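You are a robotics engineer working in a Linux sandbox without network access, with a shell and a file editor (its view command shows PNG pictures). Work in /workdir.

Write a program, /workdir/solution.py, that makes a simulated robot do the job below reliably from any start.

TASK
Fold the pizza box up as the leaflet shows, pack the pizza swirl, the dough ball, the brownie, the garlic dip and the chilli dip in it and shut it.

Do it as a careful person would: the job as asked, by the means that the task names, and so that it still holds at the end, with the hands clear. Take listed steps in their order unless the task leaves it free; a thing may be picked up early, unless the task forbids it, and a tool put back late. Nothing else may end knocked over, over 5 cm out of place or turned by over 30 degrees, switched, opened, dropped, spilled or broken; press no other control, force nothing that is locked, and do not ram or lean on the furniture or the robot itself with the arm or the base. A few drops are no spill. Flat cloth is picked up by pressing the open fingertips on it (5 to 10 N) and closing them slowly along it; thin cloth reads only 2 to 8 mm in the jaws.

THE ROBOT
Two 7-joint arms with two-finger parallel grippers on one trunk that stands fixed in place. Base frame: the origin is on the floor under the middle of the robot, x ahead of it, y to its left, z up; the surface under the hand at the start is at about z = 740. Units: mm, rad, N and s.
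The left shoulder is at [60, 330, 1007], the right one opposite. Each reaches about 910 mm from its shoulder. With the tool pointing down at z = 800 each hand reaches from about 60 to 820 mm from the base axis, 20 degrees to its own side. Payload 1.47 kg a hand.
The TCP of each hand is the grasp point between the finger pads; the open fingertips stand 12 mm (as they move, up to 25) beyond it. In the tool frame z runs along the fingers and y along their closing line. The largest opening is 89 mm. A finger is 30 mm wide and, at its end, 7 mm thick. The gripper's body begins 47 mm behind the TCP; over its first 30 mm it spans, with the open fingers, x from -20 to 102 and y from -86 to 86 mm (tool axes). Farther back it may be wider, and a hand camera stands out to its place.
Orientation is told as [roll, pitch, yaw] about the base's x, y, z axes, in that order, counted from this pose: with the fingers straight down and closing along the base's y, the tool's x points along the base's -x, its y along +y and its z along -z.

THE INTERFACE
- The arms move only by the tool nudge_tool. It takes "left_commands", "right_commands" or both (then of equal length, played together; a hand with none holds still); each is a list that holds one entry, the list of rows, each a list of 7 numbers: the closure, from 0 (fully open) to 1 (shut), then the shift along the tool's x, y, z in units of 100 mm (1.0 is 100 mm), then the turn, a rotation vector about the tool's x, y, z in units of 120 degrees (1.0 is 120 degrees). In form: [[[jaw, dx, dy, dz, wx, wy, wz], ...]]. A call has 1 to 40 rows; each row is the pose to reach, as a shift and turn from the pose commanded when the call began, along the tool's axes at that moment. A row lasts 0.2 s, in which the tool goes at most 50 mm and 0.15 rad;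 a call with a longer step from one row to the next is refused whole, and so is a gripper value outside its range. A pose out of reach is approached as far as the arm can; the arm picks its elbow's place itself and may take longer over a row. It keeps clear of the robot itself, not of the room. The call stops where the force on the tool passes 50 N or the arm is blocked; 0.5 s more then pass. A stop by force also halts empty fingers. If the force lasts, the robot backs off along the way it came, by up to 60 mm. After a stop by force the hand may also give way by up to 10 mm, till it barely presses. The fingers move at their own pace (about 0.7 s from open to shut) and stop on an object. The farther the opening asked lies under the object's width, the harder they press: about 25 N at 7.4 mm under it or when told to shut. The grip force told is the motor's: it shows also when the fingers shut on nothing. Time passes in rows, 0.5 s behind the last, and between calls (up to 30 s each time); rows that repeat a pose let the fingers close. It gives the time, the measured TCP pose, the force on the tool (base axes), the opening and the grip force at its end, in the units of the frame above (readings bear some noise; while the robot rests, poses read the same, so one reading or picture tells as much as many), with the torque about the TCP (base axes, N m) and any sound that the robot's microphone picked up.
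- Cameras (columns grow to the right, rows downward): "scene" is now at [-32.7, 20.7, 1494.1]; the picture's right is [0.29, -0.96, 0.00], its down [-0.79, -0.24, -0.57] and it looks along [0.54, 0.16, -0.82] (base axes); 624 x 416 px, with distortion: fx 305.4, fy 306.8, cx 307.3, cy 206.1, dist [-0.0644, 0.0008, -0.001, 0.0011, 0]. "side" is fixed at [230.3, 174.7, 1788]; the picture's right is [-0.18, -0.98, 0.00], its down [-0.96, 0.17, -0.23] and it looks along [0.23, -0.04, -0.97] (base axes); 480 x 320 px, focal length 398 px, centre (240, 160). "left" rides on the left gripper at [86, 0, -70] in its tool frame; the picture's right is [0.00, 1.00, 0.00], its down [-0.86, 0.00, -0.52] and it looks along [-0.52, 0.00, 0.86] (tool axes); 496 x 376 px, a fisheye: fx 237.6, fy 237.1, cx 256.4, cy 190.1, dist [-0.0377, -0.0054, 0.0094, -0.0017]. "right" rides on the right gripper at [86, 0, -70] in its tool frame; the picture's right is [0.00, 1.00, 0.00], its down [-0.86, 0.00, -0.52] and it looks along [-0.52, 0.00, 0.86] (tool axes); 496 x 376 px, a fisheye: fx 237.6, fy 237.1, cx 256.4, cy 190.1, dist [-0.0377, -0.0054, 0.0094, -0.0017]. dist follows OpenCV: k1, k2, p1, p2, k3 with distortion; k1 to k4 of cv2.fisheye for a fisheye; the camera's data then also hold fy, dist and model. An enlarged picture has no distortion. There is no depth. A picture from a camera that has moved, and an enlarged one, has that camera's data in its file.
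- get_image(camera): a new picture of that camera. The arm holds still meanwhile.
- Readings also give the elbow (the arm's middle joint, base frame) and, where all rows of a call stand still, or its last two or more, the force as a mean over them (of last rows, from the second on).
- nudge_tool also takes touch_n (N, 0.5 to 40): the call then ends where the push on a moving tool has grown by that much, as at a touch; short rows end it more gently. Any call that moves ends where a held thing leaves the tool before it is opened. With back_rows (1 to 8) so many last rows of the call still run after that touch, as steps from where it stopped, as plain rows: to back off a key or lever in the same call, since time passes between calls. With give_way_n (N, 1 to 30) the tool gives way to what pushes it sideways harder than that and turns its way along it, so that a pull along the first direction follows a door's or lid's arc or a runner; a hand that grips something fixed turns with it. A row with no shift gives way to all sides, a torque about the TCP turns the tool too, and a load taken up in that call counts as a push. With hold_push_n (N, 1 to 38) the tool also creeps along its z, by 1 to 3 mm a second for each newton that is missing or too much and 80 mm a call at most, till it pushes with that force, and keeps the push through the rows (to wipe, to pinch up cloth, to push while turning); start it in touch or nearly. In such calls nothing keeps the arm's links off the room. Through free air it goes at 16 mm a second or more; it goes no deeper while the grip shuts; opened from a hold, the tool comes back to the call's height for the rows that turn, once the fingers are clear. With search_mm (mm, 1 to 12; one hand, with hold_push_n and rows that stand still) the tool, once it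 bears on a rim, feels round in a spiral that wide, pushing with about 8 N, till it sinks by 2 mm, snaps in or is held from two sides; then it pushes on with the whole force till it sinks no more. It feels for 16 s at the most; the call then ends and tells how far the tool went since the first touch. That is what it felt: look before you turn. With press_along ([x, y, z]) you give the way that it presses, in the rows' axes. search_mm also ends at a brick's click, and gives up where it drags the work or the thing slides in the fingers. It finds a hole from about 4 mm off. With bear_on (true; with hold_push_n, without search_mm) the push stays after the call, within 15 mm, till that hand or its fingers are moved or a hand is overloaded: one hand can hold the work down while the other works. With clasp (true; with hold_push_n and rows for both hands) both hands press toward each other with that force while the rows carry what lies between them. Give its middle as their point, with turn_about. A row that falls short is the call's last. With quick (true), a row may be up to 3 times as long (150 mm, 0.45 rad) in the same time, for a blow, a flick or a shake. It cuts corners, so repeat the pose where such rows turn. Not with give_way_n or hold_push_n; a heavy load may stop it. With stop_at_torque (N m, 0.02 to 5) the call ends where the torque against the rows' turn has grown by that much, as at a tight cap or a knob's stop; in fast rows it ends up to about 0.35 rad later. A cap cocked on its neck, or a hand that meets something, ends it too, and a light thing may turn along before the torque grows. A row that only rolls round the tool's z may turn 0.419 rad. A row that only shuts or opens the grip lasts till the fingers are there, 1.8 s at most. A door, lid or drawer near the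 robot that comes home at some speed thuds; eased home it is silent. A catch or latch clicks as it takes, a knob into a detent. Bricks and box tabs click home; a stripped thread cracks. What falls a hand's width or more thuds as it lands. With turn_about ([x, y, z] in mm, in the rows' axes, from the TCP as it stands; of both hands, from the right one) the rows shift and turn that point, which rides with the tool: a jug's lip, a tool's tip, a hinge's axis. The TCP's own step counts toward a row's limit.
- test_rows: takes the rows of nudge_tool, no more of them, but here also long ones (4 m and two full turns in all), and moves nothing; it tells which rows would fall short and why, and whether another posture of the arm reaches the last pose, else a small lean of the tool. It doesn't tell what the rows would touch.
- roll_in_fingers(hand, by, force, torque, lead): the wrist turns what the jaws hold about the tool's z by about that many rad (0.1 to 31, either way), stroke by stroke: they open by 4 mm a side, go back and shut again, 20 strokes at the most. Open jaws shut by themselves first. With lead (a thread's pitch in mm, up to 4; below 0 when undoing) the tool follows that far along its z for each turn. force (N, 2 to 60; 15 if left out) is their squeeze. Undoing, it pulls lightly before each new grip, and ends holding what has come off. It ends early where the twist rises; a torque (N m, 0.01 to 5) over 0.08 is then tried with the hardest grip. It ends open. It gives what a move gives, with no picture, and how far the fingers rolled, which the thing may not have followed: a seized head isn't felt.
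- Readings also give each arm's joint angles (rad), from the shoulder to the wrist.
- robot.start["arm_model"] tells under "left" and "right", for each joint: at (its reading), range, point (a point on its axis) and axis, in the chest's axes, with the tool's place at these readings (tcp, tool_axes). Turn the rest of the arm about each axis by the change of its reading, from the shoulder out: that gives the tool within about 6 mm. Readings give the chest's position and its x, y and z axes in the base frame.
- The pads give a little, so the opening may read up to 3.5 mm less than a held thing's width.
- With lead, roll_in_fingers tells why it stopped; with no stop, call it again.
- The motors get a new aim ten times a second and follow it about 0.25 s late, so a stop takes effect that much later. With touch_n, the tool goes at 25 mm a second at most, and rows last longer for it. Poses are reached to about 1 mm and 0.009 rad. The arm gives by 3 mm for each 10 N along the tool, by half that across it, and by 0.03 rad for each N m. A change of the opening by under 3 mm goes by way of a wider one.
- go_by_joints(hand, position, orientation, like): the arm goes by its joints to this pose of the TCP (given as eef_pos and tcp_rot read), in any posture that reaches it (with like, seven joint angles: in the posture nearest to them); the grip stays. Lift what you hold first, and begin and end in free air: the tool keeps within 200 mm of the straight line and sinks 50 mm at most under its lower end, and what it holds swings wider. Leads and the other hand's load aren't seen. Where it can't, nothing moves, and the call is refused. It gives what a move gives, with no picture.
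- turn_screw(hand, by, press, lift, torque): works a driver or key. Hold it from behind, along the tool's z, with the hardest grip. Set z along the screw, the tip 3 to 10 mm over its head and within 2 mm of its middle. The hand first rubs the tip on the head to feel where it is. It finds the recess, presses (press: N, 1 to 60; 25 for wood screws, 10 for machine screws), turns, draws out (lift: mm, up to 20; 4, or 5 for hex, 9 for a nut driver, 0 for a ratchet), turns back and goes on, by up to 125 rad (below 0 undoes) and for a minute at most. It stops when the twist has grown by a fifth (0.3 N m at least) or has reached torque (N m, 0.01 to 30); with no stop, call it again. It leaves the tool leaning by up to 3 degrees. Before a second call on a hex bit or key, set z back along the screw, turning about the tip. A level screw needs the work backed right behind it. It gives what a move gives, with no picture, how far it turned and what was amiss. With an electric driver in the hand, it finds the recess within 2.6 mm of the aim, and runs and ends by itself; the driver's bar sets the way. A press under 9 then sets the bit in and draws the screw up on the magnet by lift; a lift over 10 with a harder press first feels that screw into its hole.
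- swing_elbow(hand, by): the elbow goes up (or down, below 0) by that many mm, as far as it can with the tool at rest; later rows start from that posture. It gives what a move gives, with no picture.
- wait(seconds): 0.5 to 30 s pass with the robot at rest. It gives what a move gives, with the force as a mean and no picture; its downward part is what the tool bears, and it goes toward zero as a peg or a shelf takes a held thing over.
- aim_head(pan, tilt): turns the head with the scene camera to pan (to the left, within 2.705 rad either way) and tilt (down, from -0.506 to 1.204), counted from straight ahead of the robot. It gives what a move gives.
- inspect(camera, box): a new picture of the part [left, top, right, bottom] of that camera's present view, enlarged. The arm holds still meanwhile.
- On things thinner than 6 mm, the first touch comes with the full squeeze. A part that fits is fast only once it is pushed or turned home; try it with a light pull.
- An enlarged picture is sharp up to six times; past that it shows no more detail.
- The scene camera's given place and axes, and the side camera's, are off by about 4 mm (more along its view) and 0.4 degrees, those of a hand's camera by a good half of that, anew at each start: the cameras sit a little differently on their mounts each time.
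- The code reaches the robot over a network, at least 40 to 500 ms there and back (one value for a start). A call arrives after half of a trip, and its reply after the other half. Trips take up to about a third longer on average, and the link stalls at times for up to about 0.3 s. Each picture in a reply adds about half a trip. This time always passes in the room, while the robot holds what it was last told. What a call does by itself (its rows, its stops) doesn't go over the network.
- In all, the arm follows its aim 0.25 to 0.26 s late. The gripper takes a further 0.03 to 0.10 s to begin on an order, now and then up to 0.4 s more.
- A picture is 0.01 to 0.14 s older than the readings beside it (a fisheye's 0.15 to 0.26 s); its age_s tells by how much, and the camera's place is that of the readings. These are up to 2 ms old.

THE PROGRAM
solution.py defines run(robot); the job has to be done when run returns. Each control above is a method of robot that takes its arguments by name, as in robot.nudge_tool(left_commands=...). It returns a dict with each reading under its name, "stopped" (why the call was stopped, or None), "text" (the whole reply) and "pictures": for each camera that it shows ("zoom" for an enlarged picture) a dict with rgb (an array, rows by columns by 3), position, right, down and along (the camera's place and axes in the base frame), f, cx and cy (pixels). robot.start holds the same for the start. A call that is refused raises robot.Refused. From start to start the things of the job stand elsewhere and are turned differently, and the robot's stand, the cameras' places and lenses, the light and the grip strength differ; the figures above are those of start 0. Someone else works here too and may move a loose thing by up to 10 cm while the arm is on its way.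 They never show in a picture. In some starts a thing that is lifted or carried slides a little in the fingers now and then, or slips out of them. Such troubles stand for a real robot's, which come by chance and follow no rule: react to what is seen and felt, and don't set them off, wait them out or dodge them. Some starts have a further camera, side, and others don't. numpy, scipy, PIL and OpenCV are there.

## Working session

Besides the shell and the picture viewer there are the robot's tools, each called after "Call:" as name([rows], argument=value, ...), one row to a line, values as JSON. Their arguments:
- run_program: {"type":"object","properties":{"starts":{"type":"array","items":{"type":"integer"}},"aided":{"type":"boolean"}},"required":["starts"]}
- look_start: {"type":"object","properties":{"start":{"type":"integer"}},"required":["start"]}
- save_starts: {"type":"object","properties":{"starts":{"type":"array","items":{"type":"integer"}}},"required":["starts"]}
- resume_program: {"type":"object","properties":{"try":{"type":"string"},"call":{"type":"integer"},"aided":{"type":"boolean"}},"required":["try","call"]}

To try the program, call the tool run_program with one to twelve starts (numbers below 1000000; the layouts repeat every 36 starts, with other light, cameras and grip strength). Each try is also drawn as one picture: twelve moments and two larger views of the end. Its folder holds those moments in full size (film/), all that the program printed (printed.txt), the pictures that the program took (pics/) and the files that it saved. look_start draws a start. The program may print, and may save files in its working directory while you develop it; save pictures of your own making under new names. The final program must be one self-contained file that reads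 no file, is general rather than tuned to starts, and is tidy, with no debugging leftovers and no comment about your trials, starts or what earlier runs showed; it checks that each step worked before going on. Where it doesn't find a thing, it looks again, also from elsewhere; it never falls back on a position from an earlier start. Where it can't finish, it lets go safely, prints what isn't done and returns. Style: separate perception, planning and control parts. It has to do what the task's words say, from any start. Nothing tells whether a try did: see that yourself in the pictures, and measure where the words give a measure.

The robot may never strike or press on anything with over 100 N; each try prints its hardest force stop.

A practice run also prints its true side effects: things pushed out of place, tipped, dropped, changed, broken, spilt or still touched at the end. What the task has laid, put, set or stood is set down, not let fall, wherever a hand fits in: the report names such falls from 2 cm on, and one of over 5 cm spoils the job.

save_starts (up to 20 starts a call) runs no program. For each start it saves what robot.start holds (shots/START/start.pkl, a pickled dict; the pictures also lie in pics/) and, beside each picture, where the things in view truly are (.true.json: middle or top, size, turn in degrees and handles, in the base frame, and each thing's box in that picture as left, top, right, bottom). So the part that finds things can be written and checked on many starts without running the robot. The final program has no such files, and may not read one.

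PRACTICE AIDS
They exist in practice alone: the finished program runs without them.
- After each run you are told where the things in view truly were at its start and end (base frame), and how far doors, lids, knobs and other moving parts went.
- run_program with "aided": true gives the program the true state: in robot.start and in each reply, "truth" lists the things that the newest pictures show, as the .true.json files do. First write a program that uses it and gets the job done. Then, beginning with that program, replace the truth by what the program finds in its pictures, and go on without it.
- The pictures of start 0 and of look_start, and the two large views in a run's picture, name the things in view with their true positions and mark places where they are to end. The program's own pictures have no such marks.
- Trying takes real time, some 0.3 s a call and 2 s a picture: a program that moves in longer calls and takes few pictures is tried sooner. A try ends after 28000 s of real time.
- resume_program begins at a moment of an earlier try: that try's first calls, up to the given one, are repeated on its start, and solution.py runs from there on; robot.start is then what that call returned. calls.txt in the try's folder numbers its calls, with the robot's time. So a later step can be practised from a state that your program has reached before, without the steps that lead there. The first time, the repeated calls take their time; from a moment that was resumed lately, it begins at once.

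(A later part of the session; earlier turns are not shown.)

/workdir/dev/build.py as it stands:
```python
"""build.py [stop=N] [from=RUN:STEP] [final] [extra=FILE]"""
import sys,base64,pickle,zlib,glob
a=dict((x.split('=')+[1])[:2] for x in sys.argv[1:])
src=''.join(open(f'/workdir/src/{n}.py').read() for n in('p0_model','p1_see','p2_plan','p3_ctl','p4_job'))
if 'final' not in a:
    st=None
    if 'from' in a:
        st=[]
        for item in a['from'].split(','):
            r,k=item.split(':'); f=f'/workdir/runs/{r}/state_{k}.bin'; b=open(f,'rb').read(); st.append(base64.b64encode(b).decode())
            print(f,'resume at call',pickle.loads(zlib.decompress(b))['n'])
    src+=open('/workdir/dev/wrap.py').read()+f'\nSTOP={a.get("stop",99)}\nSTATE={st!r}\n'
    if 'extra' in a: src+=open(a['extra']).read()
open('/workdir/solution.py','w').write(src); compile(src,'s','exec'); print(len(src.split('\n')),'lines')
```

```bash
cd /workdir; python dev/build.py; cat src/p2_plan.py
```

```text
1814 lines


# =============================================================================================
# Planning
# =============================================================================================

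def pose(point, yaw, lean=(0, 0), opening=0.0, pad=0.0):
    """A hand's pose in the box frame, as one array that can be interpolated.

    `point` is the middle between the fingertips or, with `pad` at +-1, the end of one finger's pad.
    `lean` is a level vector: the way and the angle by which the back of the hand leans.
    """
    return np.r_[point, yaw, lean[:2], opening, pad].astype(float)


def pad_pose(point, out, yaw, lean, opening):
    """The pad of the finger on the side `out` ends at `point`, and the hand leans that way."""
    return pose(point, yaw, lean * out, opening, np.sign(out @ turn(Z, yaw) @ Y))


def changed(original, point=None, shift=(0, 0, 0), height=None, opening=None):
    new = original.copy()
    new[:3] = np.add(original[:3] if point is None else point, shift)
    new[2] = new[2] if height is None else height
    new[6] = new[6] if opening is None else opening
    return new


def pose_to_tool(frame, p):
    rot = frame.axes @ turn(vec(-p[5], p[4], 0), 1) @ turn(Z, p[3]) @ TOOL_DOWN
    return frame.to_base(p[:3]) - rot @ vec(0, p[7] * p[6] / 2, finger_reach(p[6])), rot, p[6]


def tool_to_pose(frame, tcp, rot, opening, pad, yaw_near):
    back = -frame.axes.T @ rot[:, 2]
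    lean = np.degrees(np.arccos(np.clip(back[2], -1, 1))) * unit(back[:2])
    upright = turn(vec(lean[1], -lean[0], 0), 1) @ frame.axes.T @ rot @ TOOL_DOWN
    point = frame.from_base(tcp + rot @ vec(0, pad * opening / 2, finger_reach(opening)))
    return pose(point, wrap(np.degrees(np.arctan2(upright[1, 0], upright[0, 0])), yaw_near), lean, opening, pad)


def body_of(p, part):
    """Where a point of the hand is, given in tool axes from between the fingertips."""
    return p[:3] + turn(vec(-p[5], p[4], 0), 1) @ turn(Z, p[3]) @ TOOL_DOWN @ (part - vec(0, p[7] * p[6] / 2, 0))


def line(a, b):
    return np.linspace(a, b, int(np.linalg.norm(np.subtract(a, b)) / 15) + 2)


def upright(angle):
    return Y * cos(angle) + Z * sin(angle)


# ---- Holding the card down -------------------------------------------------------------------

Hold = namedtuple("Hold", "hand spot force aside")

BACK_HINGE = PANELS["back wall"].hinge
CLEAR_OF_LID = pose((0, -430, 190), -180, (0, -10))

FLOOR_BY_RIGHT = Hold("right", pose((-48, 0, CARD), 0, (-18, 0)), 32, pose((135, 0, 100), -90, opening=40))
FLOOR_BY_LEFT = Hold("left", pose((45, -50, CARD), -180, (18, 0)), 32, pose((-135, -50, 100), -90, opening=40))
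TRAY_BY_RIGHT = Hold("right", pose((-10, -30, CARD), 0, (-15, -10)), 34, pose((135, -40, 95), -180))
TRAY_BY_LEFT = Hold("left", pose((0, 45, CARD), -180, (0, 18)), 24, pose((-60, -200, 130), -90))
LID_BY_LEFT = Hold("left", pose((0, -245, CARD), -180, (0, 30)), 35, CLEAR_OF_LID)


def lid_arc(angles):
    """The holding fingertips on the lid, when that and the back wall stand at these angles."""
    return [changed(LID_BY_LEFT.spot, BACK_HINGE + 148.5 * upright(180 - a) + 2 * upright(90 - a)) for a in angles]


# ---- Folding a panel that lies flat ----------------------------------------------------------

FOLD_OPENING = 40.0


class Crease:
    """How one hand folds a panel: the card springs back by about a third, so it is bent well past its place.

    It is kept at `over` for `seconds`, and has to stay at `least`.
    """

    def __init__(self, name, hold, yaw, over=90, seconds=0, least=0, depth=10, hinge=None, length=None, lean=20):
        panel = PANELS[name]
        self.name, self.hold, self.hand, self.yaw = name, hold, OTHER[hold.hand], yaw
        self.over, self.seconds, self.least = over, seconds, least
        self.depth, self.lean, self.out = depth, lean, panel.out
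        self.hinge = panel.hinge * (1, 1, 0) if hinge is None else vec(*hinge, 0)
        self.length = length or panel.length

    def along(self, angle):
        return self.out * cos(angle) + Z * sin(angle)

    def pad_at(self, point, lean=None):
        return pad_pose(point, self.out, self.yaw, self.lean if lean is None else lean, FOLD_OPENING)

    def beside(self, gap, height, lean=None):
        return self.pad_at(self.hinge + self.out * (self.length + gap) + height * Z, lean)

    def behind(self, angle):
        """The pad behind the panel when that stands at this angle."""
        contact = max(angle, 90 - self.lean)
        edge = self.hinge + CARD / 2 * Z + self.length * self.along(angle)
        return self.pad_at(edge - self.depth * self.along(contact) + CARD / 2 * self.along(contact - 90))

    def sweep(self, start, end):
        return [self.behind(a) for a in np.linspace(start, end, int(abs(end - start) / 9) + 2)]


FAR_SIDE = Crease("far side", FLOOR_BY_RIGHT, -90, over=154, seconds=10, least=50, depth=12)
NEAR_SIDE = Crease("near side", FLOOR_BY_LEFT, -90, over=154, seconds=10, least=50, depth=12, hinge=(-91.5, -50))
INNER_WALL = Crease("inner wall", TRAY_BY_RIGHT, -180, hinge=(0, 151), length=55.7)
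BACK_WALL = Crease("back wall", TRAY_BY_LEFT, -180, over=110, depth=20, length=276, lean=45)
NEAR_WING = Crease("near wing", LID_BY_LEFT, -270, over=164, seconds=5, least=50, lean=13)
FAR_WING = Crease("far wing", LID_BY_LEFT, -270, over=164, seconds=5, least=50)
FLAP = Crease("flap", LID_BY_LEFT, -180, over=100, seconds=2, least=20)

EARS = {"near back ear": TRAY_BY_LEFT, "far back ear": TRAY_BY_LEFT,
        "far front ear": TRAY_BY_RIGHT, "near front ear": TRAY_BY_RIGHT}


def ear_path(name):
    """Shut fingers sweep an ear of a standing side wall far in: the way down to it, in, and out again."""
    side, end = 1 if "far" in name else -1, 1 if "front" in name else -1

    def behind(angle, gap=0.0, height=14):
        along, normal = vec(-side * sin(angle), end * cos(angle), 0), vec(side * cos(angle), end * sin(angle), 0)
        point = vec(92 * side, 93.3 * end, height) + 35 * along + normal * (gap + 1.5 + np.abs(normal) @ (15, 11, 0))
        lean = 8 if name == "near front ear" else 10 * side * np.clip(angle / 90, 0, 1)
        return pose(point, -180 if end > 0 else 0, (lean, 8 * end))

    return ([behind(-50, 9, 85), behind(-50, 9)],
            [behind(a) for a in list(range(-45, 0, 15)) + list(range(0, 156, 5))],
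            [behind(a) for a in range(155, 69, -10)] + [behind(70, 25), behind(70, 25, 85)])


# ---- The double front wall -------------------------------------------------------------------

def on_inner_wall(front, top, inner, distance):
    """A point of the inner wall's outer face, at these angles of the three creases."""
    total = front + top + inner
    return (PANELS["front wall"].hinge + 53 * upright(front) + 6.8 * upright(front + top)
            + distance * upright(total) + CARD / 2 * upright(total - 90))


def front_pose(point, opening, lean):
    return pad_pose(point, Y, -180, lean, opening)


def front_raise_path():
    """One pad goes under the lifted inner wall and creases the front wall upright: the way under, up and off."""
    under = [front_pose((0, 214, 7), 40, 20), front_pose((0, 196, 7), 40, 20)]
    up = [front_pose(on_inner_wall(a, 12, 22, 28), 40, 35 - a / 7) for a in range(10, 91, 10)]
    away = [front_pose(on_inner_wall(a, 12, 22, 28), 40, 22) for a in range(90, 39, -10)]
    return under, up, away + [front_pose((0, 195, 78), 46, 25), front_pose((25, 220, 75), 46, 28)]


def front_roll_path():
    """The outer pad stays at the front wall while the inner fingertip rolls the inner wall over the ears."""
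    def stage(front, top, inner, distance, lean, opening=None):
        tip = on_inner_wall(front, top, inner, distance) + 48 * X
        opening = opening or (97.5 - tip[1]) / cos(lean)
        return front_pose(tip + opening * upright(-lean), opening, lean)

    return ([front_pose((48, 220, 75), 46, 28), front_pose((48, 212, 46), 46, 30)]
            + [stage(a, 13, 10, 26, lean, 46) for a, lean in ((50, 48), (60, 55), (75, 55), (85, 55))],
            [stage(90, *s) for s in ((28, 17, 26, 55, 44), (40, 19, 26, 46, 42), (50, 20, 27, 38), (62, 21, 29, 30),
                                     (73, 22, 33, 22), (83, 25, 38, 14), (88, 32, 42, 8), (88, 47, 44, 3), (88, 66, 45, 0))])


FRONT_SQUEEZING = [front_pose((48, 98.5, 13), 33, 0), front_pose((48, 98.5, 15), 22, 0), front_pose((48, 98.5, 22), 6.5, 0)]
ROUND_FRONT_WALL = pose((48, 93.3, 22), -180, (15, 0), 6.5)
ON_FRONT_WALL = pose((-52, 90, 57), -90, (-10, -18))


# ---- Packing ---------------------------------------------------------------------------------

SLOTS = {"brownie": (0, 32), "pizza swirl": (33, -35), "dough ball": (-33, -35),
         "garlic dip": (-52, 32), "chilli dip": (52, 32)}
CARRY_HEIGHT = 76.0
TRAY_WALLS = np.concatenate([line((-92, 92 * s, 0), (92, 92 * s, 0)) for s in (-1, 1)]
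                            + [line((92 * s, -92, 0), (92 * s, 92, 0)) for s in (-1, 1)])

Grasp = namedtuple("Grasp", "yaw tilt width")


def gripping(point, yaw, tilt, opening):
    """A pose that is tilted about the line along which the fingers close."""
    return pose(point, yaw, tilt * turn(Z, yaw) @ X, opening)


def choose_grasp(name, sighting, shoulder, obstacles, wall):
    """A grasp from above, in base axes, within reach and clear of the wall and of these (point, radius) obstacles."""
    food, away = FOODS[name], sighting.point - shoulder
    natural = np.degrees(np.arctan2(away[1], away[0])) - 180
    turns = [(natural + a, food.length) for a in range(-130, 131, 10)]
    if name == "brownie":
        turns = [(wrap(sighting.yaw + a, natural), food.length if a % 180 else food.width) for a in range(0, 360, 90)]

    def cost(grasp):
        p = gripping(sighting.point * (1, 1, 0), grasp.yaw, grasp.tilt, grasp.width + 20)
        fingers = [body_of(p, vec(x, s * (grasp.width / 2 + 16), 0)) for s in (-1, 1) for x in (-12, 12)]
        gap = min([np.linalg.norm((f - point)[:2]) - radius for f in fingers for point, radius in obstacles] + [15])
        to_wall = min(wall - body_of(p, part)[1] - radius for part, radius in HAND_PARTS)
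        span = np.linalg.norm((body_of(p, WRIST) - shoulder)[:2])
        to_side = 70 - SLOTS[name][0] * np.sign(-grasp.tilt) - abs(grasp.tilt)
        lacking = sum(max(0, -room) for room in (to_wall - 8, REACH - 20 - span, span - NEAREST, to_side,
                                                 150 - abs(grasp.yaw - natural)))
        return 30 * lacking - 10 * gap + 0.2 * abs(grasp.yaw - natural) + 2 * abs(grasp.tilt)

    return min((Grasp(yaw, tilt, width) for yaw, width in turns for tilt in range(-36, 37, 4)), key=cost)


def fits_in_box(name, x, y, contents):
    """Whether a food that lies there is on the box's floor and leaves room for the lid's wings and flap."""
    radius = FOODS[name].length / 2
    return (max(abs(x), y, -y - 12) + radius < 82
            and all(np.hypot(x - u, y - v) > radius + FOODS[n].width / 2 - 9 for n, (u, v) in contents.items()))


def choose_slot(name, contents):
    """The place nearest to the food's own slot at which it and the fingers keep clear of what is in the box."""
    radius = FOODS[name].length / 2
    x, y = np.mgrid[-52:53, -50:46]
    cost = 0.1 * np.hypot(x - SLOTS[name][0], y - SLOTS[name][1]) + 9 * np.maximum(abs(x) + radius - 76, 0)
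    for other, (u, v) in contents.items():
        from_body = np.hypot(x - u, y - v) - radius
        from_fingers = np.hypot(np.maximum(abs(x - u) - 15, 0), np.maximum(abs(abs(y - v) - radius - 6) - 6, 0))
        cost += np.maximum(FOODS[other].width / 2 + 3 - np.minimum(from_body, from_fingers), 0)
    return vec(x.flat[np.argmin(cost)], y.flat[np.argmin(cost)])


# ---- Shutting --------------------------------------------------------------------------------

LID_HINGE = BACK_HINGE + 53 * Z
SHUT_HEIGHT = 56.0


def shut_fingers_on(point, normal, lean):
    """The right hand's shut fingers, leaning back, against a panel's face at `point`."""
    back, side = upright(90 + lean), upright(lean)
    stand_off = max(abs(half * side @ normal) - k * back @ normal for k, half in ((0, 6.5), (8.5, 13)))
    return pad_pose(point + normal * (CARD / 2 + stand_off), -Y, -180, lean, 0)


def under_lid(angle):
    return shut_fingers_on(BACK_HINGE + 222 * upright(180 - angle), upright(270 - angle), min(60, 15 + 2 * angle))


def on_lid(slope, distance, opening, lean):
    """The right hand's upper finger on the lid; as it opens, the lower finger gets behind the back wall."""
    point, normal = LID_HINGE + distance * upright(slope), upright(slope + 90)
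    if opening == 0:
        return shut_fingers_on(point, normal, lean)
    point = point + normal * (CARD / 2 + 7 * max(0, sin(slope - lean))) - opening * upright(lean)
    return pad_pose(point, -Y, -180, lean, opening)


def on_flap(slope, angle, distance, lean):
    """The left hand's lower pad on the flap."""
    point = LID_HINGE + 183.3 * upright(slope) + distance * upright(slope - angle)
    return front_pose(point + CARD / 2 * upright(slope - angle + 90), 30, lean)


def on_lid_end(height, opening, lean):
    """The left hand's upper fingertip on the lid, near the flap."""
    return front_pose(vec(0, 66, height) + opening * upright(-lean), opening, lean)


BEFORE_FRONT_WALL = pose((0, 120, 38), -180, (0, 60))
LID_LOWERING = [on_lid(*s) for s in ((78, 162, 0, 60), (65, 150, 0, 55), (55, 140, 0, 48), (47, 128, 20, 42),
                                     (40, 105, 60, 34), (33, 82, 85, 28), (25, 71, 83, 37))]
OFF_LID = [pad_pose((0, -125, 45), -Y, -180, 37, 85), pad_pose((0, -220, 160), -Y, -180, 20, 85)]
FLAP_TUCKING = [on_flap(*s) for s in ((25, 70, 23, 50), (23, 90, 23, 50), (21, 110, 23, 55), (18, 124, 23, 60),
                                      (14, 125, 21, 60), (11, 123, 20, 60))]
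LID_PRESSING = [on_lid_end(*s) for s in ((90, 27, 60), (83, 24, 60), (79, 28, 38), (76, 36, 20), (72, 52, 12))]


# ---- Where the box has to lie ----------------------------------------------------------------

Needs = namedtuple("Needs", "clear borne off_edge wrists hold")

TRAY = ["floor", "back wall", "lid", "flap", "far wing", "near wing"]
DRAG_SPOTS = {"left": pose((0, 122, CARD), -180, (0, 15)), "right": pose((0, -123, CARD), -180, (0, -8))}
PULL_GRIP = pose((0, 93.3, 22), -180, opening=5)


def needs_of(panels, hold, poses, clear=(), borne=(), off_edge=()):
    """What a step asks of the box's place.

    These `panels` and the `clear` points keep off other things, the `borne` points lie over the table,
    the `off_edge` points lie well on or well off it, and the hands reach these `poses` and can press for the `hold`.
    """
    rim = np.concatenate([PANELS[name].rim + 4 * PANELS[name].normal for name in panels])
    rim = np.r_[rim[flat_depth(Frame(), rim) < 0][::6], line((-100, 105, 0), (100, 105, 0))]
    wrists = {hand: np.array([body_of(p, WRIST) for p in poses.get(hand, []) + [hold.spot] * (hand == hold.hand)])
              for hand in HANDS}
    borne = np.vstack([(-60, 90, 0), (-60, -90, 0), hold.spot[:3] - 20 * X, *borne])
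    return Needs(np.vstack([rim, *clear]), borne, np.reshape(off_edge, (-1, 3)), wrists, hold)


def crease_needs(crease, panels, room, breadth=45):
    """For folding a panel: the hand wants `room` beyond its edge, over this `breadth` to either side."""
    edge, across = crease.hinge + crease.length * crease.out, np.cross(Z, crease.out)
    beyond = edge + room * crease.out
    return needs_of(panels, crease.hold, {crease.hand: [crease.beside(9, 5), crease.behind(crease.over)]},
                    [line(beyond - breadth * across, beyond + breadth * across)],
                    off_edge=line(edge - 15 * across, edge + 15 * across))


def ear_needs(name):
    hold, (down, inward, _) = EARS[name], ear_path(name)
    around = [down[1][:3] + 40 * turn(Z, a) @ X for a in range(0, 360, 45)] + [body_of(down[1], 70 * X)]
    return needs_of(PANELS, hold, {OTHER[hold.hand]: down + inward[::6]}, around)


def front_needs():
    catch, roll = front_roll_path()
    return needs_of(PANELS, TRAY_BY_RIGHT, {"left": [INNER_WALL.beside(9, 5)] + catch + roll[::2], "right": [ON_FRONT_WALL]},
                    [line((-25, 235, 0), (25, 235, 0))], [ON_FRONT_WALL[:3] - 15 * X])


def packing_needs():
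    over_near_slot = pose((-52, 32, 0), -180, (-15, 0))
    return needs_of(TRAY, TRAY_BY_LEFT, {"left": FLAP_TUCKING + [BEFORE_FRONT_WALL, over_near_slot],
                                         "right": LID_LOWERING + [under_lid(20), under_lid(90)]},
                    [line((-40, 150, 0), (40, 150, 0))], [(-100, 96, 0), (-100, -96, 0)])


def leeway(room, arms, needs, origins, yaw, misses):
    """For boxes at these origins, the least room in mm that any of the needs has to spare.

    Each of the `misses`, poses that a hand has failed to reach, asks for more to spare in reach.
    """
    def at(points):
        return origins[:, None] + points @ turn(Z, yaw).T

    from_edge = room.inland(at(needs.off_edge))
    spare = [room.clearance(at(needs.clear)), room.inland(at(needs.borne)), np.maximum(from_edge - 22, -10 - from_edge)]
    lever = np.linalg.norm((at(needs.hold.spot[:3]) - arms[needs.hold.hand].shoulder)[..., :2], axis=-1)
    spare.append(0.3 * (FIRM_REACH - lever))
    for hand, wrists in needs.wrists.items():
        wrists = at(wrists)
        own, other = (np.linalg.norm((wrists - arms[h].shoulder)[..., :2], axis=-1) for h in (hand, OTHER[hand]))
        reach = np.min([REACH - own, own - NEAREST, other - 185, wrists[..., 0] - 155], 0)
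        spare += [(reach - 50 * misses) / (1 + misses), room.wall - 72 - wrists[..., 1]]
    return np.concatenate(spare, axis=1).min(1, initial=3 * (16 - abs(yaw)))


def choose_place(room, arms, needs, now, misses):
    """The place that serves the longest run of steps with these needs, with the most to spare."""
    origins = table_grid(np.arange(300, 660, 5.0), np.arange(-20, 340, 5.0), 0).reshape(-1, 3)
    yaws = np.arange(-12, 13, 4)
    score = -0.1 * yaws[:, None] ** 2 - 0.03 * np.linalg.norm(origins - now.origin, axis=1)
    score += 0.3 * np.minimum(room.inland(origins) - 160, 0)
    serves = np.ones(score.shape, bool)
    for need in needs:
        spare = np.array([leeway(room, arms, need, origins, yaw, misses) for yaw in yaws])
        serves &= spare > min(1, spare.max() - 4)
        if not serves.any():
            break
        score += serves * (200 + np.minimum(spare, 15))
    i, j = np.unravel_index(np.argmax(score), score.shape)
    return Frame(*origins[j, :2], yaws[i])


def slide_path(grip, frame, goal, overshoot=0.0):
    """The poses of a hand that stays on its spot of the box while the box goes to the goal, and `overshoot` mm on."""
    path, gap = [], frame.gap(goal)
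    for share in np.linspace(0, 1 + overshoot / gap, int(gap / 20) + 2)[1:]:
        swing = share * wrap(goal.yaw - frame.yaw)
        stage = Frame(frame.x + share * (goal.x - frame.x), frame.y + share * (goal.y - frame.y), frame.yaw + swing)
        path.append(pose(frame.from_base(stage.to_base(grip[:3])), grip[3] + swing, turn(Z, swing)[:2, :2] @ grip[4:6], grip[6]))
    return path
```

```bash
cd /workdir; cat src/p3_ctl.py; cat dev/wrap.py
```

```text
# =============================================================================================
# Control
# =============================================================================================

class Hands:
    """Moves the arms through poses given in the box frame, and does the moves that go by feel."""

    def __init__(self, robot, arms, eyes):
        self.robot, self.arms, self.eyes = robot, arms, eyes
        self.reading = robot.start
        self.aim = {hand: (*tool_pose(self.reading, hand), self.opening(hand)) for hand in HANDS}
        self.pressing, self.carrying, self.clicks, self.misses = {}, False, 0, 0

    # ---- Readings ----

    def opening(self, hand):
        return float(np.clip(self.reading[f"{hand}_width"], 0, FULL_OPENING))

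    def force(self, hand, mean=False):
        force = (mean and self.reading.get(f"{hand}_mean force")) or self.reading[f"{hand}_contact_force"]
        return vec(*force) @ self.eyes.frame.axes

    def free(self):
        return [hand for hand in HANDS if hand not in self.pressing]

    def give(self, hand):
        axes = self.eyes.frame.axes
        return axes.T @ self.arms[hand].give(self.reading[f"{hand}_joint angles"]) @ axes

    def as_pose(self, hand, tool, pad):
        joints, arm, frame = self.reading[f"{hand}_joint angles"], self.arms[hand], self.eyes.frame
        axes, points, _ = arm.chain(joints)
        away = points[5] - arm.shoulder
        twist = -joints[6] * np.sign(axes[6] @ tool[1][:, 2])
        return tool_to_pose(frame, *tool, pad, np.degrees(np.arctan2(away[1], away[0]) + twist) - 180 - frame.yaw)

    def aimed(self, hand, pad=0.0):
        return self.as_pose(hand, self.aim[hand], pad)

    def measured(self, hand, pad=0.0):
        return self.as_pose(hand, (*tool_pose(self.reading, hand), self.opening(hand)), pad)

    # ---- Plain moves ----

    def rows(self, paths, step):
        """Cuts the hands' paths, played together, into rows of (tcp, rotation, opening)."""
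        frame = self.eyes.frame
        last = {hand: self.aimed(hand, path[0][7]) for hand, path in paths.items()}
        rows = []
        for i in range(max(map(len, paths.values()))):
            goal = {hand: path[min(i, len(path) - 1)] for hand, path in paths.items()}
            changes = [goal[hand] - last[hand] for hand in paths]
            count = int(np.ceil(max(max(np.linalg.norm(d[:3]) / step, abs(d[6]) / max(step, 8),
                                        (abs(d[3]) + np.hypot(*d[4:6])) / 7.5, 0.1) for d in changes)))
            rows += [{hand: pose_to_tool(frame, last[hand] + (goal[hand] - last[hand]) * k / count) for hand in paths}
                     for k in range(1, count + 1)]
            last = goal
        return rows

    def send(self, rows, **options):
        commands = {}
        for hand in rows[0]:
            tcp, rot, _ = self.aim[hand]
            commands[f"{hand}_commands"] = [[
                [float(np.clip(1 - opening / FULL_OPENING, 0, 1)), *((p - tcp) @ rot / 100).tolist(),
                 *(Rotation.from_matrix(rot.T @ r).as_rotvec() / np.radians(120)).tolist()]
                for p, r, opening in (row[hand] for row in rows)]]
        self.reading = self.eyes.reading = self.robot.nudge_tool(**commands, **options)
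        self.clicks += sum(text.count("click") for text in self.reading["text"].split("\n") if text.startswith("heard"))
        self.aim.update(rows[-1])
        stopped = self.reading["stopped"]
        if stopped and "left the tool" in stopped:
            for hand in self.pressing.keys() - rows[0].keys():
                load = self.pressing[hand]
                self.take_aim(hand, loaded=True)
                self.press(hand, 0.6 * load)
                self.press(hand, load)
        return stopped

    def take_aim(self, hand, loaded=False):
        """Sets the hand's aim from its reading, where the robot has changed it or the two have drifted apart."""
        tcp, rot = tool_pose(self.reading, hand)
        if loaded:
            tcp = tcp - self.eyes.frame.axes @ self.give(hand) @ self.force(hand)
        self.aim[hand] = (tcp, rot, self.aim[hand][2])

    def move(self, step=40.0, rest=0, touch=None, **paths):
        """Plays paths (left=[poses], right=[poses]) at `step` mm a row, then `rest` still rows.

        With `touch` (N) the move ends where the hand meets something; the result tells whether it did.
        """
        rows = self.rows(paths, step)
        rows += rows[-1:] * rest
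        while rows:
            count = next((i for i, row in enumerate(rows) if i == 40 or any(
                np.trace(self.aim[h][1].T @ row[h][1]) < -0.7 for h in paths)), len(rows))
            stopped = self.send(rows[:count], **({"touch_n": touch} if touch else {}))
            if stopped:
                row = re.search(r"row (\d+)", stopped)
                count = min(int(row.group(1)), count) if row else count
                self.aim.update(rows[count - 1])
                touched = "as much as was asked" in stopped
                for hand in paths:
                    self.take_aim(hand, loaded=touched)
                if touched:
                    return True
                if "left the tool" not in stopped:
                    raise Trouble(stopped)
                if self.carrying:
                    self.carrying = False
                    raise Trouble("it has slipped out of the fingers")
                if count < len(rows):
                    self.move(step=step, **{h: [self.as_pose(h, rows[count - 1][h], 0)] for h in paths})
            else:
                self.check_arrival(paths)
            rows = rows[count:]
        return False

    def check_arrival(self, hands):
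        for hand in hands:
            tcp, rot = tool_pose(self.reading, hand)
            miss, load = np.linalg.norm(tcp - self.aim[hand][0]), np.linalg.norm(self.force(hand))
            short = re.search(f"{hand} hand out of reach.*", self.reading["text"])
            if short and miss > 4 + load:
                self.misses += 1
                raise Trouble(short.group(0))
            if load < 1.6 and (miss > 1.5 or Rotation.from_matrix(rot.T @ self.aim[hand][1]).magnitude() > 0.015):
                self.take_aim(hand)

    def wait(self, seconds):
        self.reading = self.eyes.reading = self.robot.wait(seconds=seconds)

    def raise_elbows(self):
        """Swings up the elbow of a free arm that has drifted sideways, where it could meet the wall."""
        for hand in self.free():
            arm = self.arms[hand]
            points = arm.chain(self.reading[f"{hand}_joint angles"])[1] - arm.shoulder
            if abs(points[3] @ unit(np.cross(Z, points[5]))) > 70:
                self.reading = self.eyes.reading = self.robot.swing_elbow(hand=hand, by=200)
                self.take_aim(hand)

    def travel(self, height=90.0, **goals):
        """Goes up to a safe height, across, and down to the goals."""
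        paths = {}
        for hand, goal in goals.items():
            start = self.aimed(hand, goal[7])
            paths[hand] = [changed(start, height=max(start[2], height)), changed(goal, height=max(goal[2], height)), goal]
        self.move(**paths)

    # ---- Moves by feel ----

    def push(self, hand, path, direction, force, rest, **options):
        """Plays a path while the tool creeps along `direction` so as to keep pushing with `force`."""
        rows = self.rows({hand: path}, 20)
        along = self.eyes.frame.axes @ direction @ self.aim[hand][1]
        stopped = self.send(rows + rows[-1:] * rest, hold_push_n=float(force), press_along=along.tolist(), **options)
        self.take_aim(hand, loaded=not stopped)
        if stopped and "left the tool" not in stopped:
            raise Trouble(stopped)

    def touch_down(self, hand, spot):
        self.move(**{hand: [changed(spot, shift=8 * Z)]})
        self.pressing[hand] = 3 * Z
        if not self.move(step=2, touch=3, **{hand: [changed(spot, shift=-7 * Z)]}):
            raise Trouble("the fingertips found nothing to press on")

    def press(self, hand, load):
        """Presses on with shut fingertips so that they bear `load`: the aim goes as far past the card as the arm yields."""
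        self.pressing[hand] = load
        missing = load * min(1, MOST_YIELD / np.linalg.norm(self.give(hand) @ load)) - self.force(hand, mean=True)
        if np.linalg.norm(missing) > 2.5:
            self.move(step=5, rest=3, **{hand: [changed(self.aimed(hand), shift=-self.give(hand) @ missing)]})

    def hold_down(self, hand, spot, load):
        if hand not in self.pressing:
            self.touch_down(hand, spot)
            self.press(hand, 0.6 * load)
        self.press(hand, load)
        self.press(hand, load)

    def let_go(self, *hands):
        """Takes the push off along the way that the arm has yielded, so that the card stays put."""
        spots = {hand: changed(self.aimed(hand), self.measured(hand)[:3]) for hand in hands if hand in self.pressing}
        self.pressing = {hand: load for hand, load in self.pressing.items() if hand not in hands}
        if spots:
            self.move(step=6, **{hand: [spot, changed(spot, shift=9 * Z)] for hand, spot in spots.items()})

    def back_out(self, hand):
        """Draws a hand out of whatever it was doing: back along its fingers, then up."""
        now = self.measured(hand)
        if now[2] < 95:
            loose = changed(now, opening=now[6] + 12 * (2 < now[6] < 70))
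            back = changed(loose, body_of(loose, -30 * Z))
            self.move(step=10, **{hand: [loose, back, changed(back, height=max(back[2], 110))]})

    def drag(self, goal, force=13):
        """Slides the flat card to `goal` under the fingertips of both hands."""
        frame, paths = self.eyes.frame, {}
        self.move(**{hand: [changed(spot, shift=20 * Z)] for hand, spot in DRAG_SPOTS.items()})
        for hand, spot in DRAG_SPOTS.items():
            self.touch_down(hand, spot)
        for hand, spot in DRAG_SPOTS.items():
            path = slide_path(spot, frame, goal, 5 + 0.05 * frame.gap(goal))
            push = self.give(hand) @ (force * Z)
            pull = self.give(hand) @ (0.3 * force * unit(path[-1][:3] - spot[:3]))
            paths[hand] = [changed(spot, shift=-push)] * 2 + [changed(p, shift=pull - push) for p in path]
        self.move(step=8, rest=1, **paths)
        self.let_go(*HANDS)
        self.move(**{hand: [changed(self.aimed(hand), height=100)] for hand in HANDS})

    def pull(self, goal):
        """Slides the box to `goal` by its front wall."""
        self.move(step=15, left=[changed(PULL_GRIP, opening=36)])
        self.move(step=8, rest=2, left=[PULL_GRIP])
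        path = slide_path(PULL_GRIP, self.eyes.frame, goal)
        self.move(step=8, rest=1, left=path)
        self.move(step=15, left=[changed(path[-1], opening=36), changed(path[-1], height=100, opening=36)])

    def lift_edge(self, crease, angles, force, overhangs):
        """Lifts a panel off the table by friction: a pad presses on its cut edge and follows its arc.

        Gives the last angle at which the edge was on the pad, or None if no edge was met.
        """
        hand, out, length = crease.hand, crease.out, crease.length
        start = crease.beside(6, -1.5, 15) if overhangs else crease.beside(6, 0.7, 6)
        self.travel(**{hand: changed(start, shift=2 * out + 9 * Z)})
        self.move(step=3, rest=2, **{hand: [changed(start, shift=-self.give(hand) @ (3 * Z))]})
        creep = unit(np.minimum(-self.give(hand) @ out, vec(np.inf, np.inf, 0)))
        self.push(hand, [self.aimed(hand, start[7])], creep, -creep @ (force * out + 0.45 * force * Z), 11)
        flat = self.measured(hand, start[7])[:3]
        if self.force(hand) @ out < 0.4 * force or abs((flat - crease.hinge) @ out - length) > 8:
            return None

        def arc(goal):
            """The pad's place and the panel's angle now, and the way from there to the angle `goal`."""
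            point = self.measured(hand, start[7])[:3]
            arm = point - flat + length * out
            now = np.degrees(np.arctan2(arm[2], arm @ out))
            return now, [(s, point + length * (crease.along(now + (goal - now) * s) - crease.along(now)))
                         for s in (0.25, 0.5, 0.75, 1)]

        for before, angle in zip((0, *angles), angles):
            now, way = arc(angle)
            load = force * crease.along(angle) - min(250, 14 * angle) / length * crease.along(angle + 90)
            self.take_aim(hand)
            spring = self.give(hand) @ (self.force(hand) - load)
            self.push(hand, [changed(start, p + spring * s) for s, p in way], -crease.along((angle + now) / 2), force, 2)
            if self.force(hand) @ crease.along(angle) < 0.3 * force:
                return before
        spring = self.give(hand) @ self.force(hand)
        path = [changed(start, p - (1 - s) * spring) for s, p in arc(angles[-1] - 22)[1]]
        self.move(**{hand: path + [changed(path[-1], shift=15 * out)]})
        return angles[-1]

    def bend_over(self, crease, angle):
        """Gets a pad under a lifted panel, bends it to `angle` and keeps it there. Gives its resistance."""
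        hand, end = crease.hand, crease.behind(angle)
        self.move(step=8, **{hand: [crease.beside(9, 5)]})
        self.move(step=8, rest=2, **{hand: [crease.beside(-4, 5)] + crease.sweep(30, angle)})
        for _ in range(round(crease.seconds / 1.7)):
            miss = (end - self.measured(hand, end[7]))[:3] * (np.linalg.norm(self.force(hand)) < 18)
            miss *= 0.8 * min(1, 6 / max(np.linalg.norm(miss), 0.1))
            self.move(rest=5, **{hand: [changed(self.aimed(hand, end[7]), shift=miss)]})
        resistance = self.force(hand, mean=True) @ crease.along(angle - 90)
        clear = crease.hinge + 35 * crease.out
        self.move(step=15, **{hand: crease.sweep(angle, 70) + [crease.pad_at(clear + 45 * Z), crease.pad_at(clear + 90 * Z, 12)]})
        return resistance

    def set_down(self):
        """Lowers what the left hand carries till it stands, lets go of it and rises."""
        self.move(step=3, touch=2, left=[changed(self.aimed("left"), height=1)])
        self.carrying = False
        down = self.measured("left")
        print('     down', down[:3].round(1), self.force('left').round(1))
        self.move(step=3, rest=2, left=[changed(down, shift=0.5 * Z, opening=down[6] + 8)])
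        self.move(step=15, left=[changed(self.aimed("left"), height=CARRY_HEIGHT)])


# ================= development wrapper =================
import pickle, base64, zlib, traceback, time as _time
np.set_printoptions(precision=1, suppress=True, linewidth=220)
SHORT={'left side':'Fs','right side':'Ns','left front ear':'Ffe','right front ear':'Nfe','left back ear':'Fbe','right back ear':'Nbe','front wall':'f1','wall top':'f2','inner wall':'f3','back wall':'k1','lid':'k2','lid flap':'k3','left lid wing':'Fw','right lid wing':'Nw'}
_print=print; _out=open('out.txt','w')
def print(*a):
    import re
    _out.write(re.sub(r'np\.\w+\(([^()]*)\)',r'\1',' '.join(map(str,a)))+'\n'); _out.flush()
    if str(a[0]).startswith(('FAILED','END')): _print(*a)
    if str(a[0]).startswith('Trying'): _print(a[0][16:110])
class Spy:
    def __init__(s, robot, n=0):
        s._r=robot; s.n=n; s.start=robot.start; s.Refused=robot.Refused; s.T={}; s.job=None; s.log=open('calls_log.txt','w'); s.t=robot.start['t']; s.note(robot.start)
    def note(s,r):
        s.t=r.get('t',s.t)
        for t in r.get('truth') or []: s.T[t['name'].replace('pizza box ','')]=t
    def angles(s):
        return ' '.join('%s=%.0f'%(v,s.T[k]['now']) for k,v in SHORT.items() if k in s.T and abs(s.T[k]['now'])>.7)
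    def __getattr__(s,name):
        f=getattr(s._r,name)
        def call(**k):
            try: r=f(**k)
            except s.Refused as e:
                print('REFUSED',name,e); raise
            s.n+=1; s.note(r)
            if name in('nudge_tool','wait','go_by_joints','swing_elbow'):
                who=traceback.extract_stack()[:-1]; who='>'.join(f.name for f in who if f.name not in('run','send','<lambda>','<module>','<genexpr>','_run_module_as_main','_run_code','run_path','_run_module_code','move'))[-60:]
                o='%d t=%.0f %s'%(s.n,s.t,who)
                if s.job:
                    H=s.job.hands; old=H.reading; H.reading=r
                    for h in HANDS:
                        if h+'_commands' in k or h in H.pressing:
                            m=H.measured(h); o+=' | %s%s n%d %s y%.0f l%s w%.1f F%s'%(h[0].upper(),'' if h+'_commands' in k else '(still)',len(k.get(h+'_commands',[[]])[0]),m[:3],m[3],m[4:6].round(),m[6],H.force(h))+' e%d,%d,%d'%tuple(r[h+'_elbow'])
                    H.reading=old
                notes=[l for l in r['text'].split('\n') if any(w in l for w in('out of reach','heard','leant','stopped','short'))]
                o+=' '+s.angles() if r.get('truth') else ''
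                s.log.write(o+''.join('\n      ! '+l[:260] for l in notes)+'\n'); s.log.flush()
                for l in notes:
                    if 'out of reach' in l or 'leant' in l or 'thud' in l: print('   !!',s.n,who[-30:],l[:200])
            return r
        return call
_locate=Eyes.locate; LOOKS=[]
def locate(self,*a,**k):
    old=self.frame; v=_locate(self,*a,**k); s=self.robot; f=self.frame; b=s.T.get('pizza box')
    o='  look#%d t=%.0f %s moved %s'%(s.n,s.t,vec(f.x,f.y,f.yaw) if v else 'FAILED',vec(f.x-old.x,f.y-old.y,f.yaw-old.yaw))
    if b: o+=' err %s tilt %s %s'%(vec(f.x-b['centre'][0],f.y-b['centre'][1],wrap(f.yaw-b['yaw']-180)),b['tilt'],s.angles())
    print(o); s.log.write(o+'\n')
    import hashlib,copy
    LOOKS.append(dict(n=s.n,reading={k:x for k,x in self.reading.items() if k!='pictures'},frame=(f.x,f.y,f.yaw),angles=dict(self.angles),firm=list(self.firm),mounts=copy.deepcopy(self.mounts),truth=copy.deepcopy(s.T),
        views=[(x.camera,hashlib.md5(np.ascontiguousarray(x.data['rgb']).tobytes()).hexdigest()) for x in v or []]))
    pickle.dump(LOOKS,open('looks.pkl','wb'))
    return v
Eyes.locate=locate
def snapshot(job,spy,i):
    e,h=job.eyes,job.hands
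    plain=lambda o,skip:{k:v for k,v in o.__dict__.items() if k not in skip}
    d=dict(step=i,n=spy.n,arms={k:a.__dict__ for k,a in job.arms.items()},eyes=plain(e,('robot','arms','frame','room','scene','reading')),frame=(e.frame.x,e.frame.y,e.frame.yaw),room=e.room and e.room.__dict__,
           hands=plain(h,('robot','arms','eyes','reading')),holding=next((k for k,v in globals().items() if v is job.holding and isinstance(v,Hold)),None),sightings={k:tuple(v) for k,v in job.sightings.items()},job=plain(job,('robot','arms','eyes','hands','sightings','holding')),reading={k:v for k,v in h.reading.items() if k not in('pictures',)})
    open('state_%d.bin'%i,'wb').write(zlib.compress(pickle.dumps(d)))
def run(robot):
    st=STATE and min((pickle.loads(zlib.decompress(base64.b64decode(x))) for x in STATE),key=lambda d:abs(d['reading']['t']-robot.start['t']))
    if st and isinstance(st['hands']['pressing'],set): st['hands']['pressing']={h:33*Z for h in st['hands']['pressing']}
    spy=Spy(robot,st['n'] if st else 0); first=0
    if st:
        class A(ArmModel):
            def __init__(s,start,hand): s.__dict__.update(st['arms'][hand])
        globals()['ArmModel']=A; spy.start=st['reading']
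    job=Job(spy); spy.job=job
    if st:
        first=st['step']; job.eyes.__dict__.update(st['eyes']); job.eyes.frame=Frame(*st['frame']); job.hands.__dict__.update(st['hands']); job.__dict__.update(st['job']); job.holding=globals().get(st['holding']); job.sightings={k:Sighting(*v) for k,v in st['sightings'].items()}
        job.eyes.room=Room.__new__(Room); job.eyes.room.__dict__=st['room']; job.eyes.view('scene')
    t0=_time.time()
    try:
        steps=job.steps()
        for i,step in enumerate(steps):
            if i<first: continue
            if i>first or not st: snapshot(job,spy,i)
            if first<STOP<=i: break
            print('== %d %s (call %d, t=%.0f, real %.0f)'%(i,step.words,spy.n,spy.t,_time.time()-t0)); spy.log.write('== %d %s\n'%(i,step.words))
            job.perform(step,steps[i+1:])
        print('END t=%.0f'%spy.t,spy.angles())
    except Exception as e:
        print('FAILED call',spy.n,repr(e)[:300],'@',' > '.join('%s:%d'%(f.name,f.lineno) for f in traceback.extract_tb(e.__traceback__)[1:]),spy.angles())
        for c in('scene','left','right'): job.eyes.view(c)
        with suppress(Trouble): job.back_out()
```

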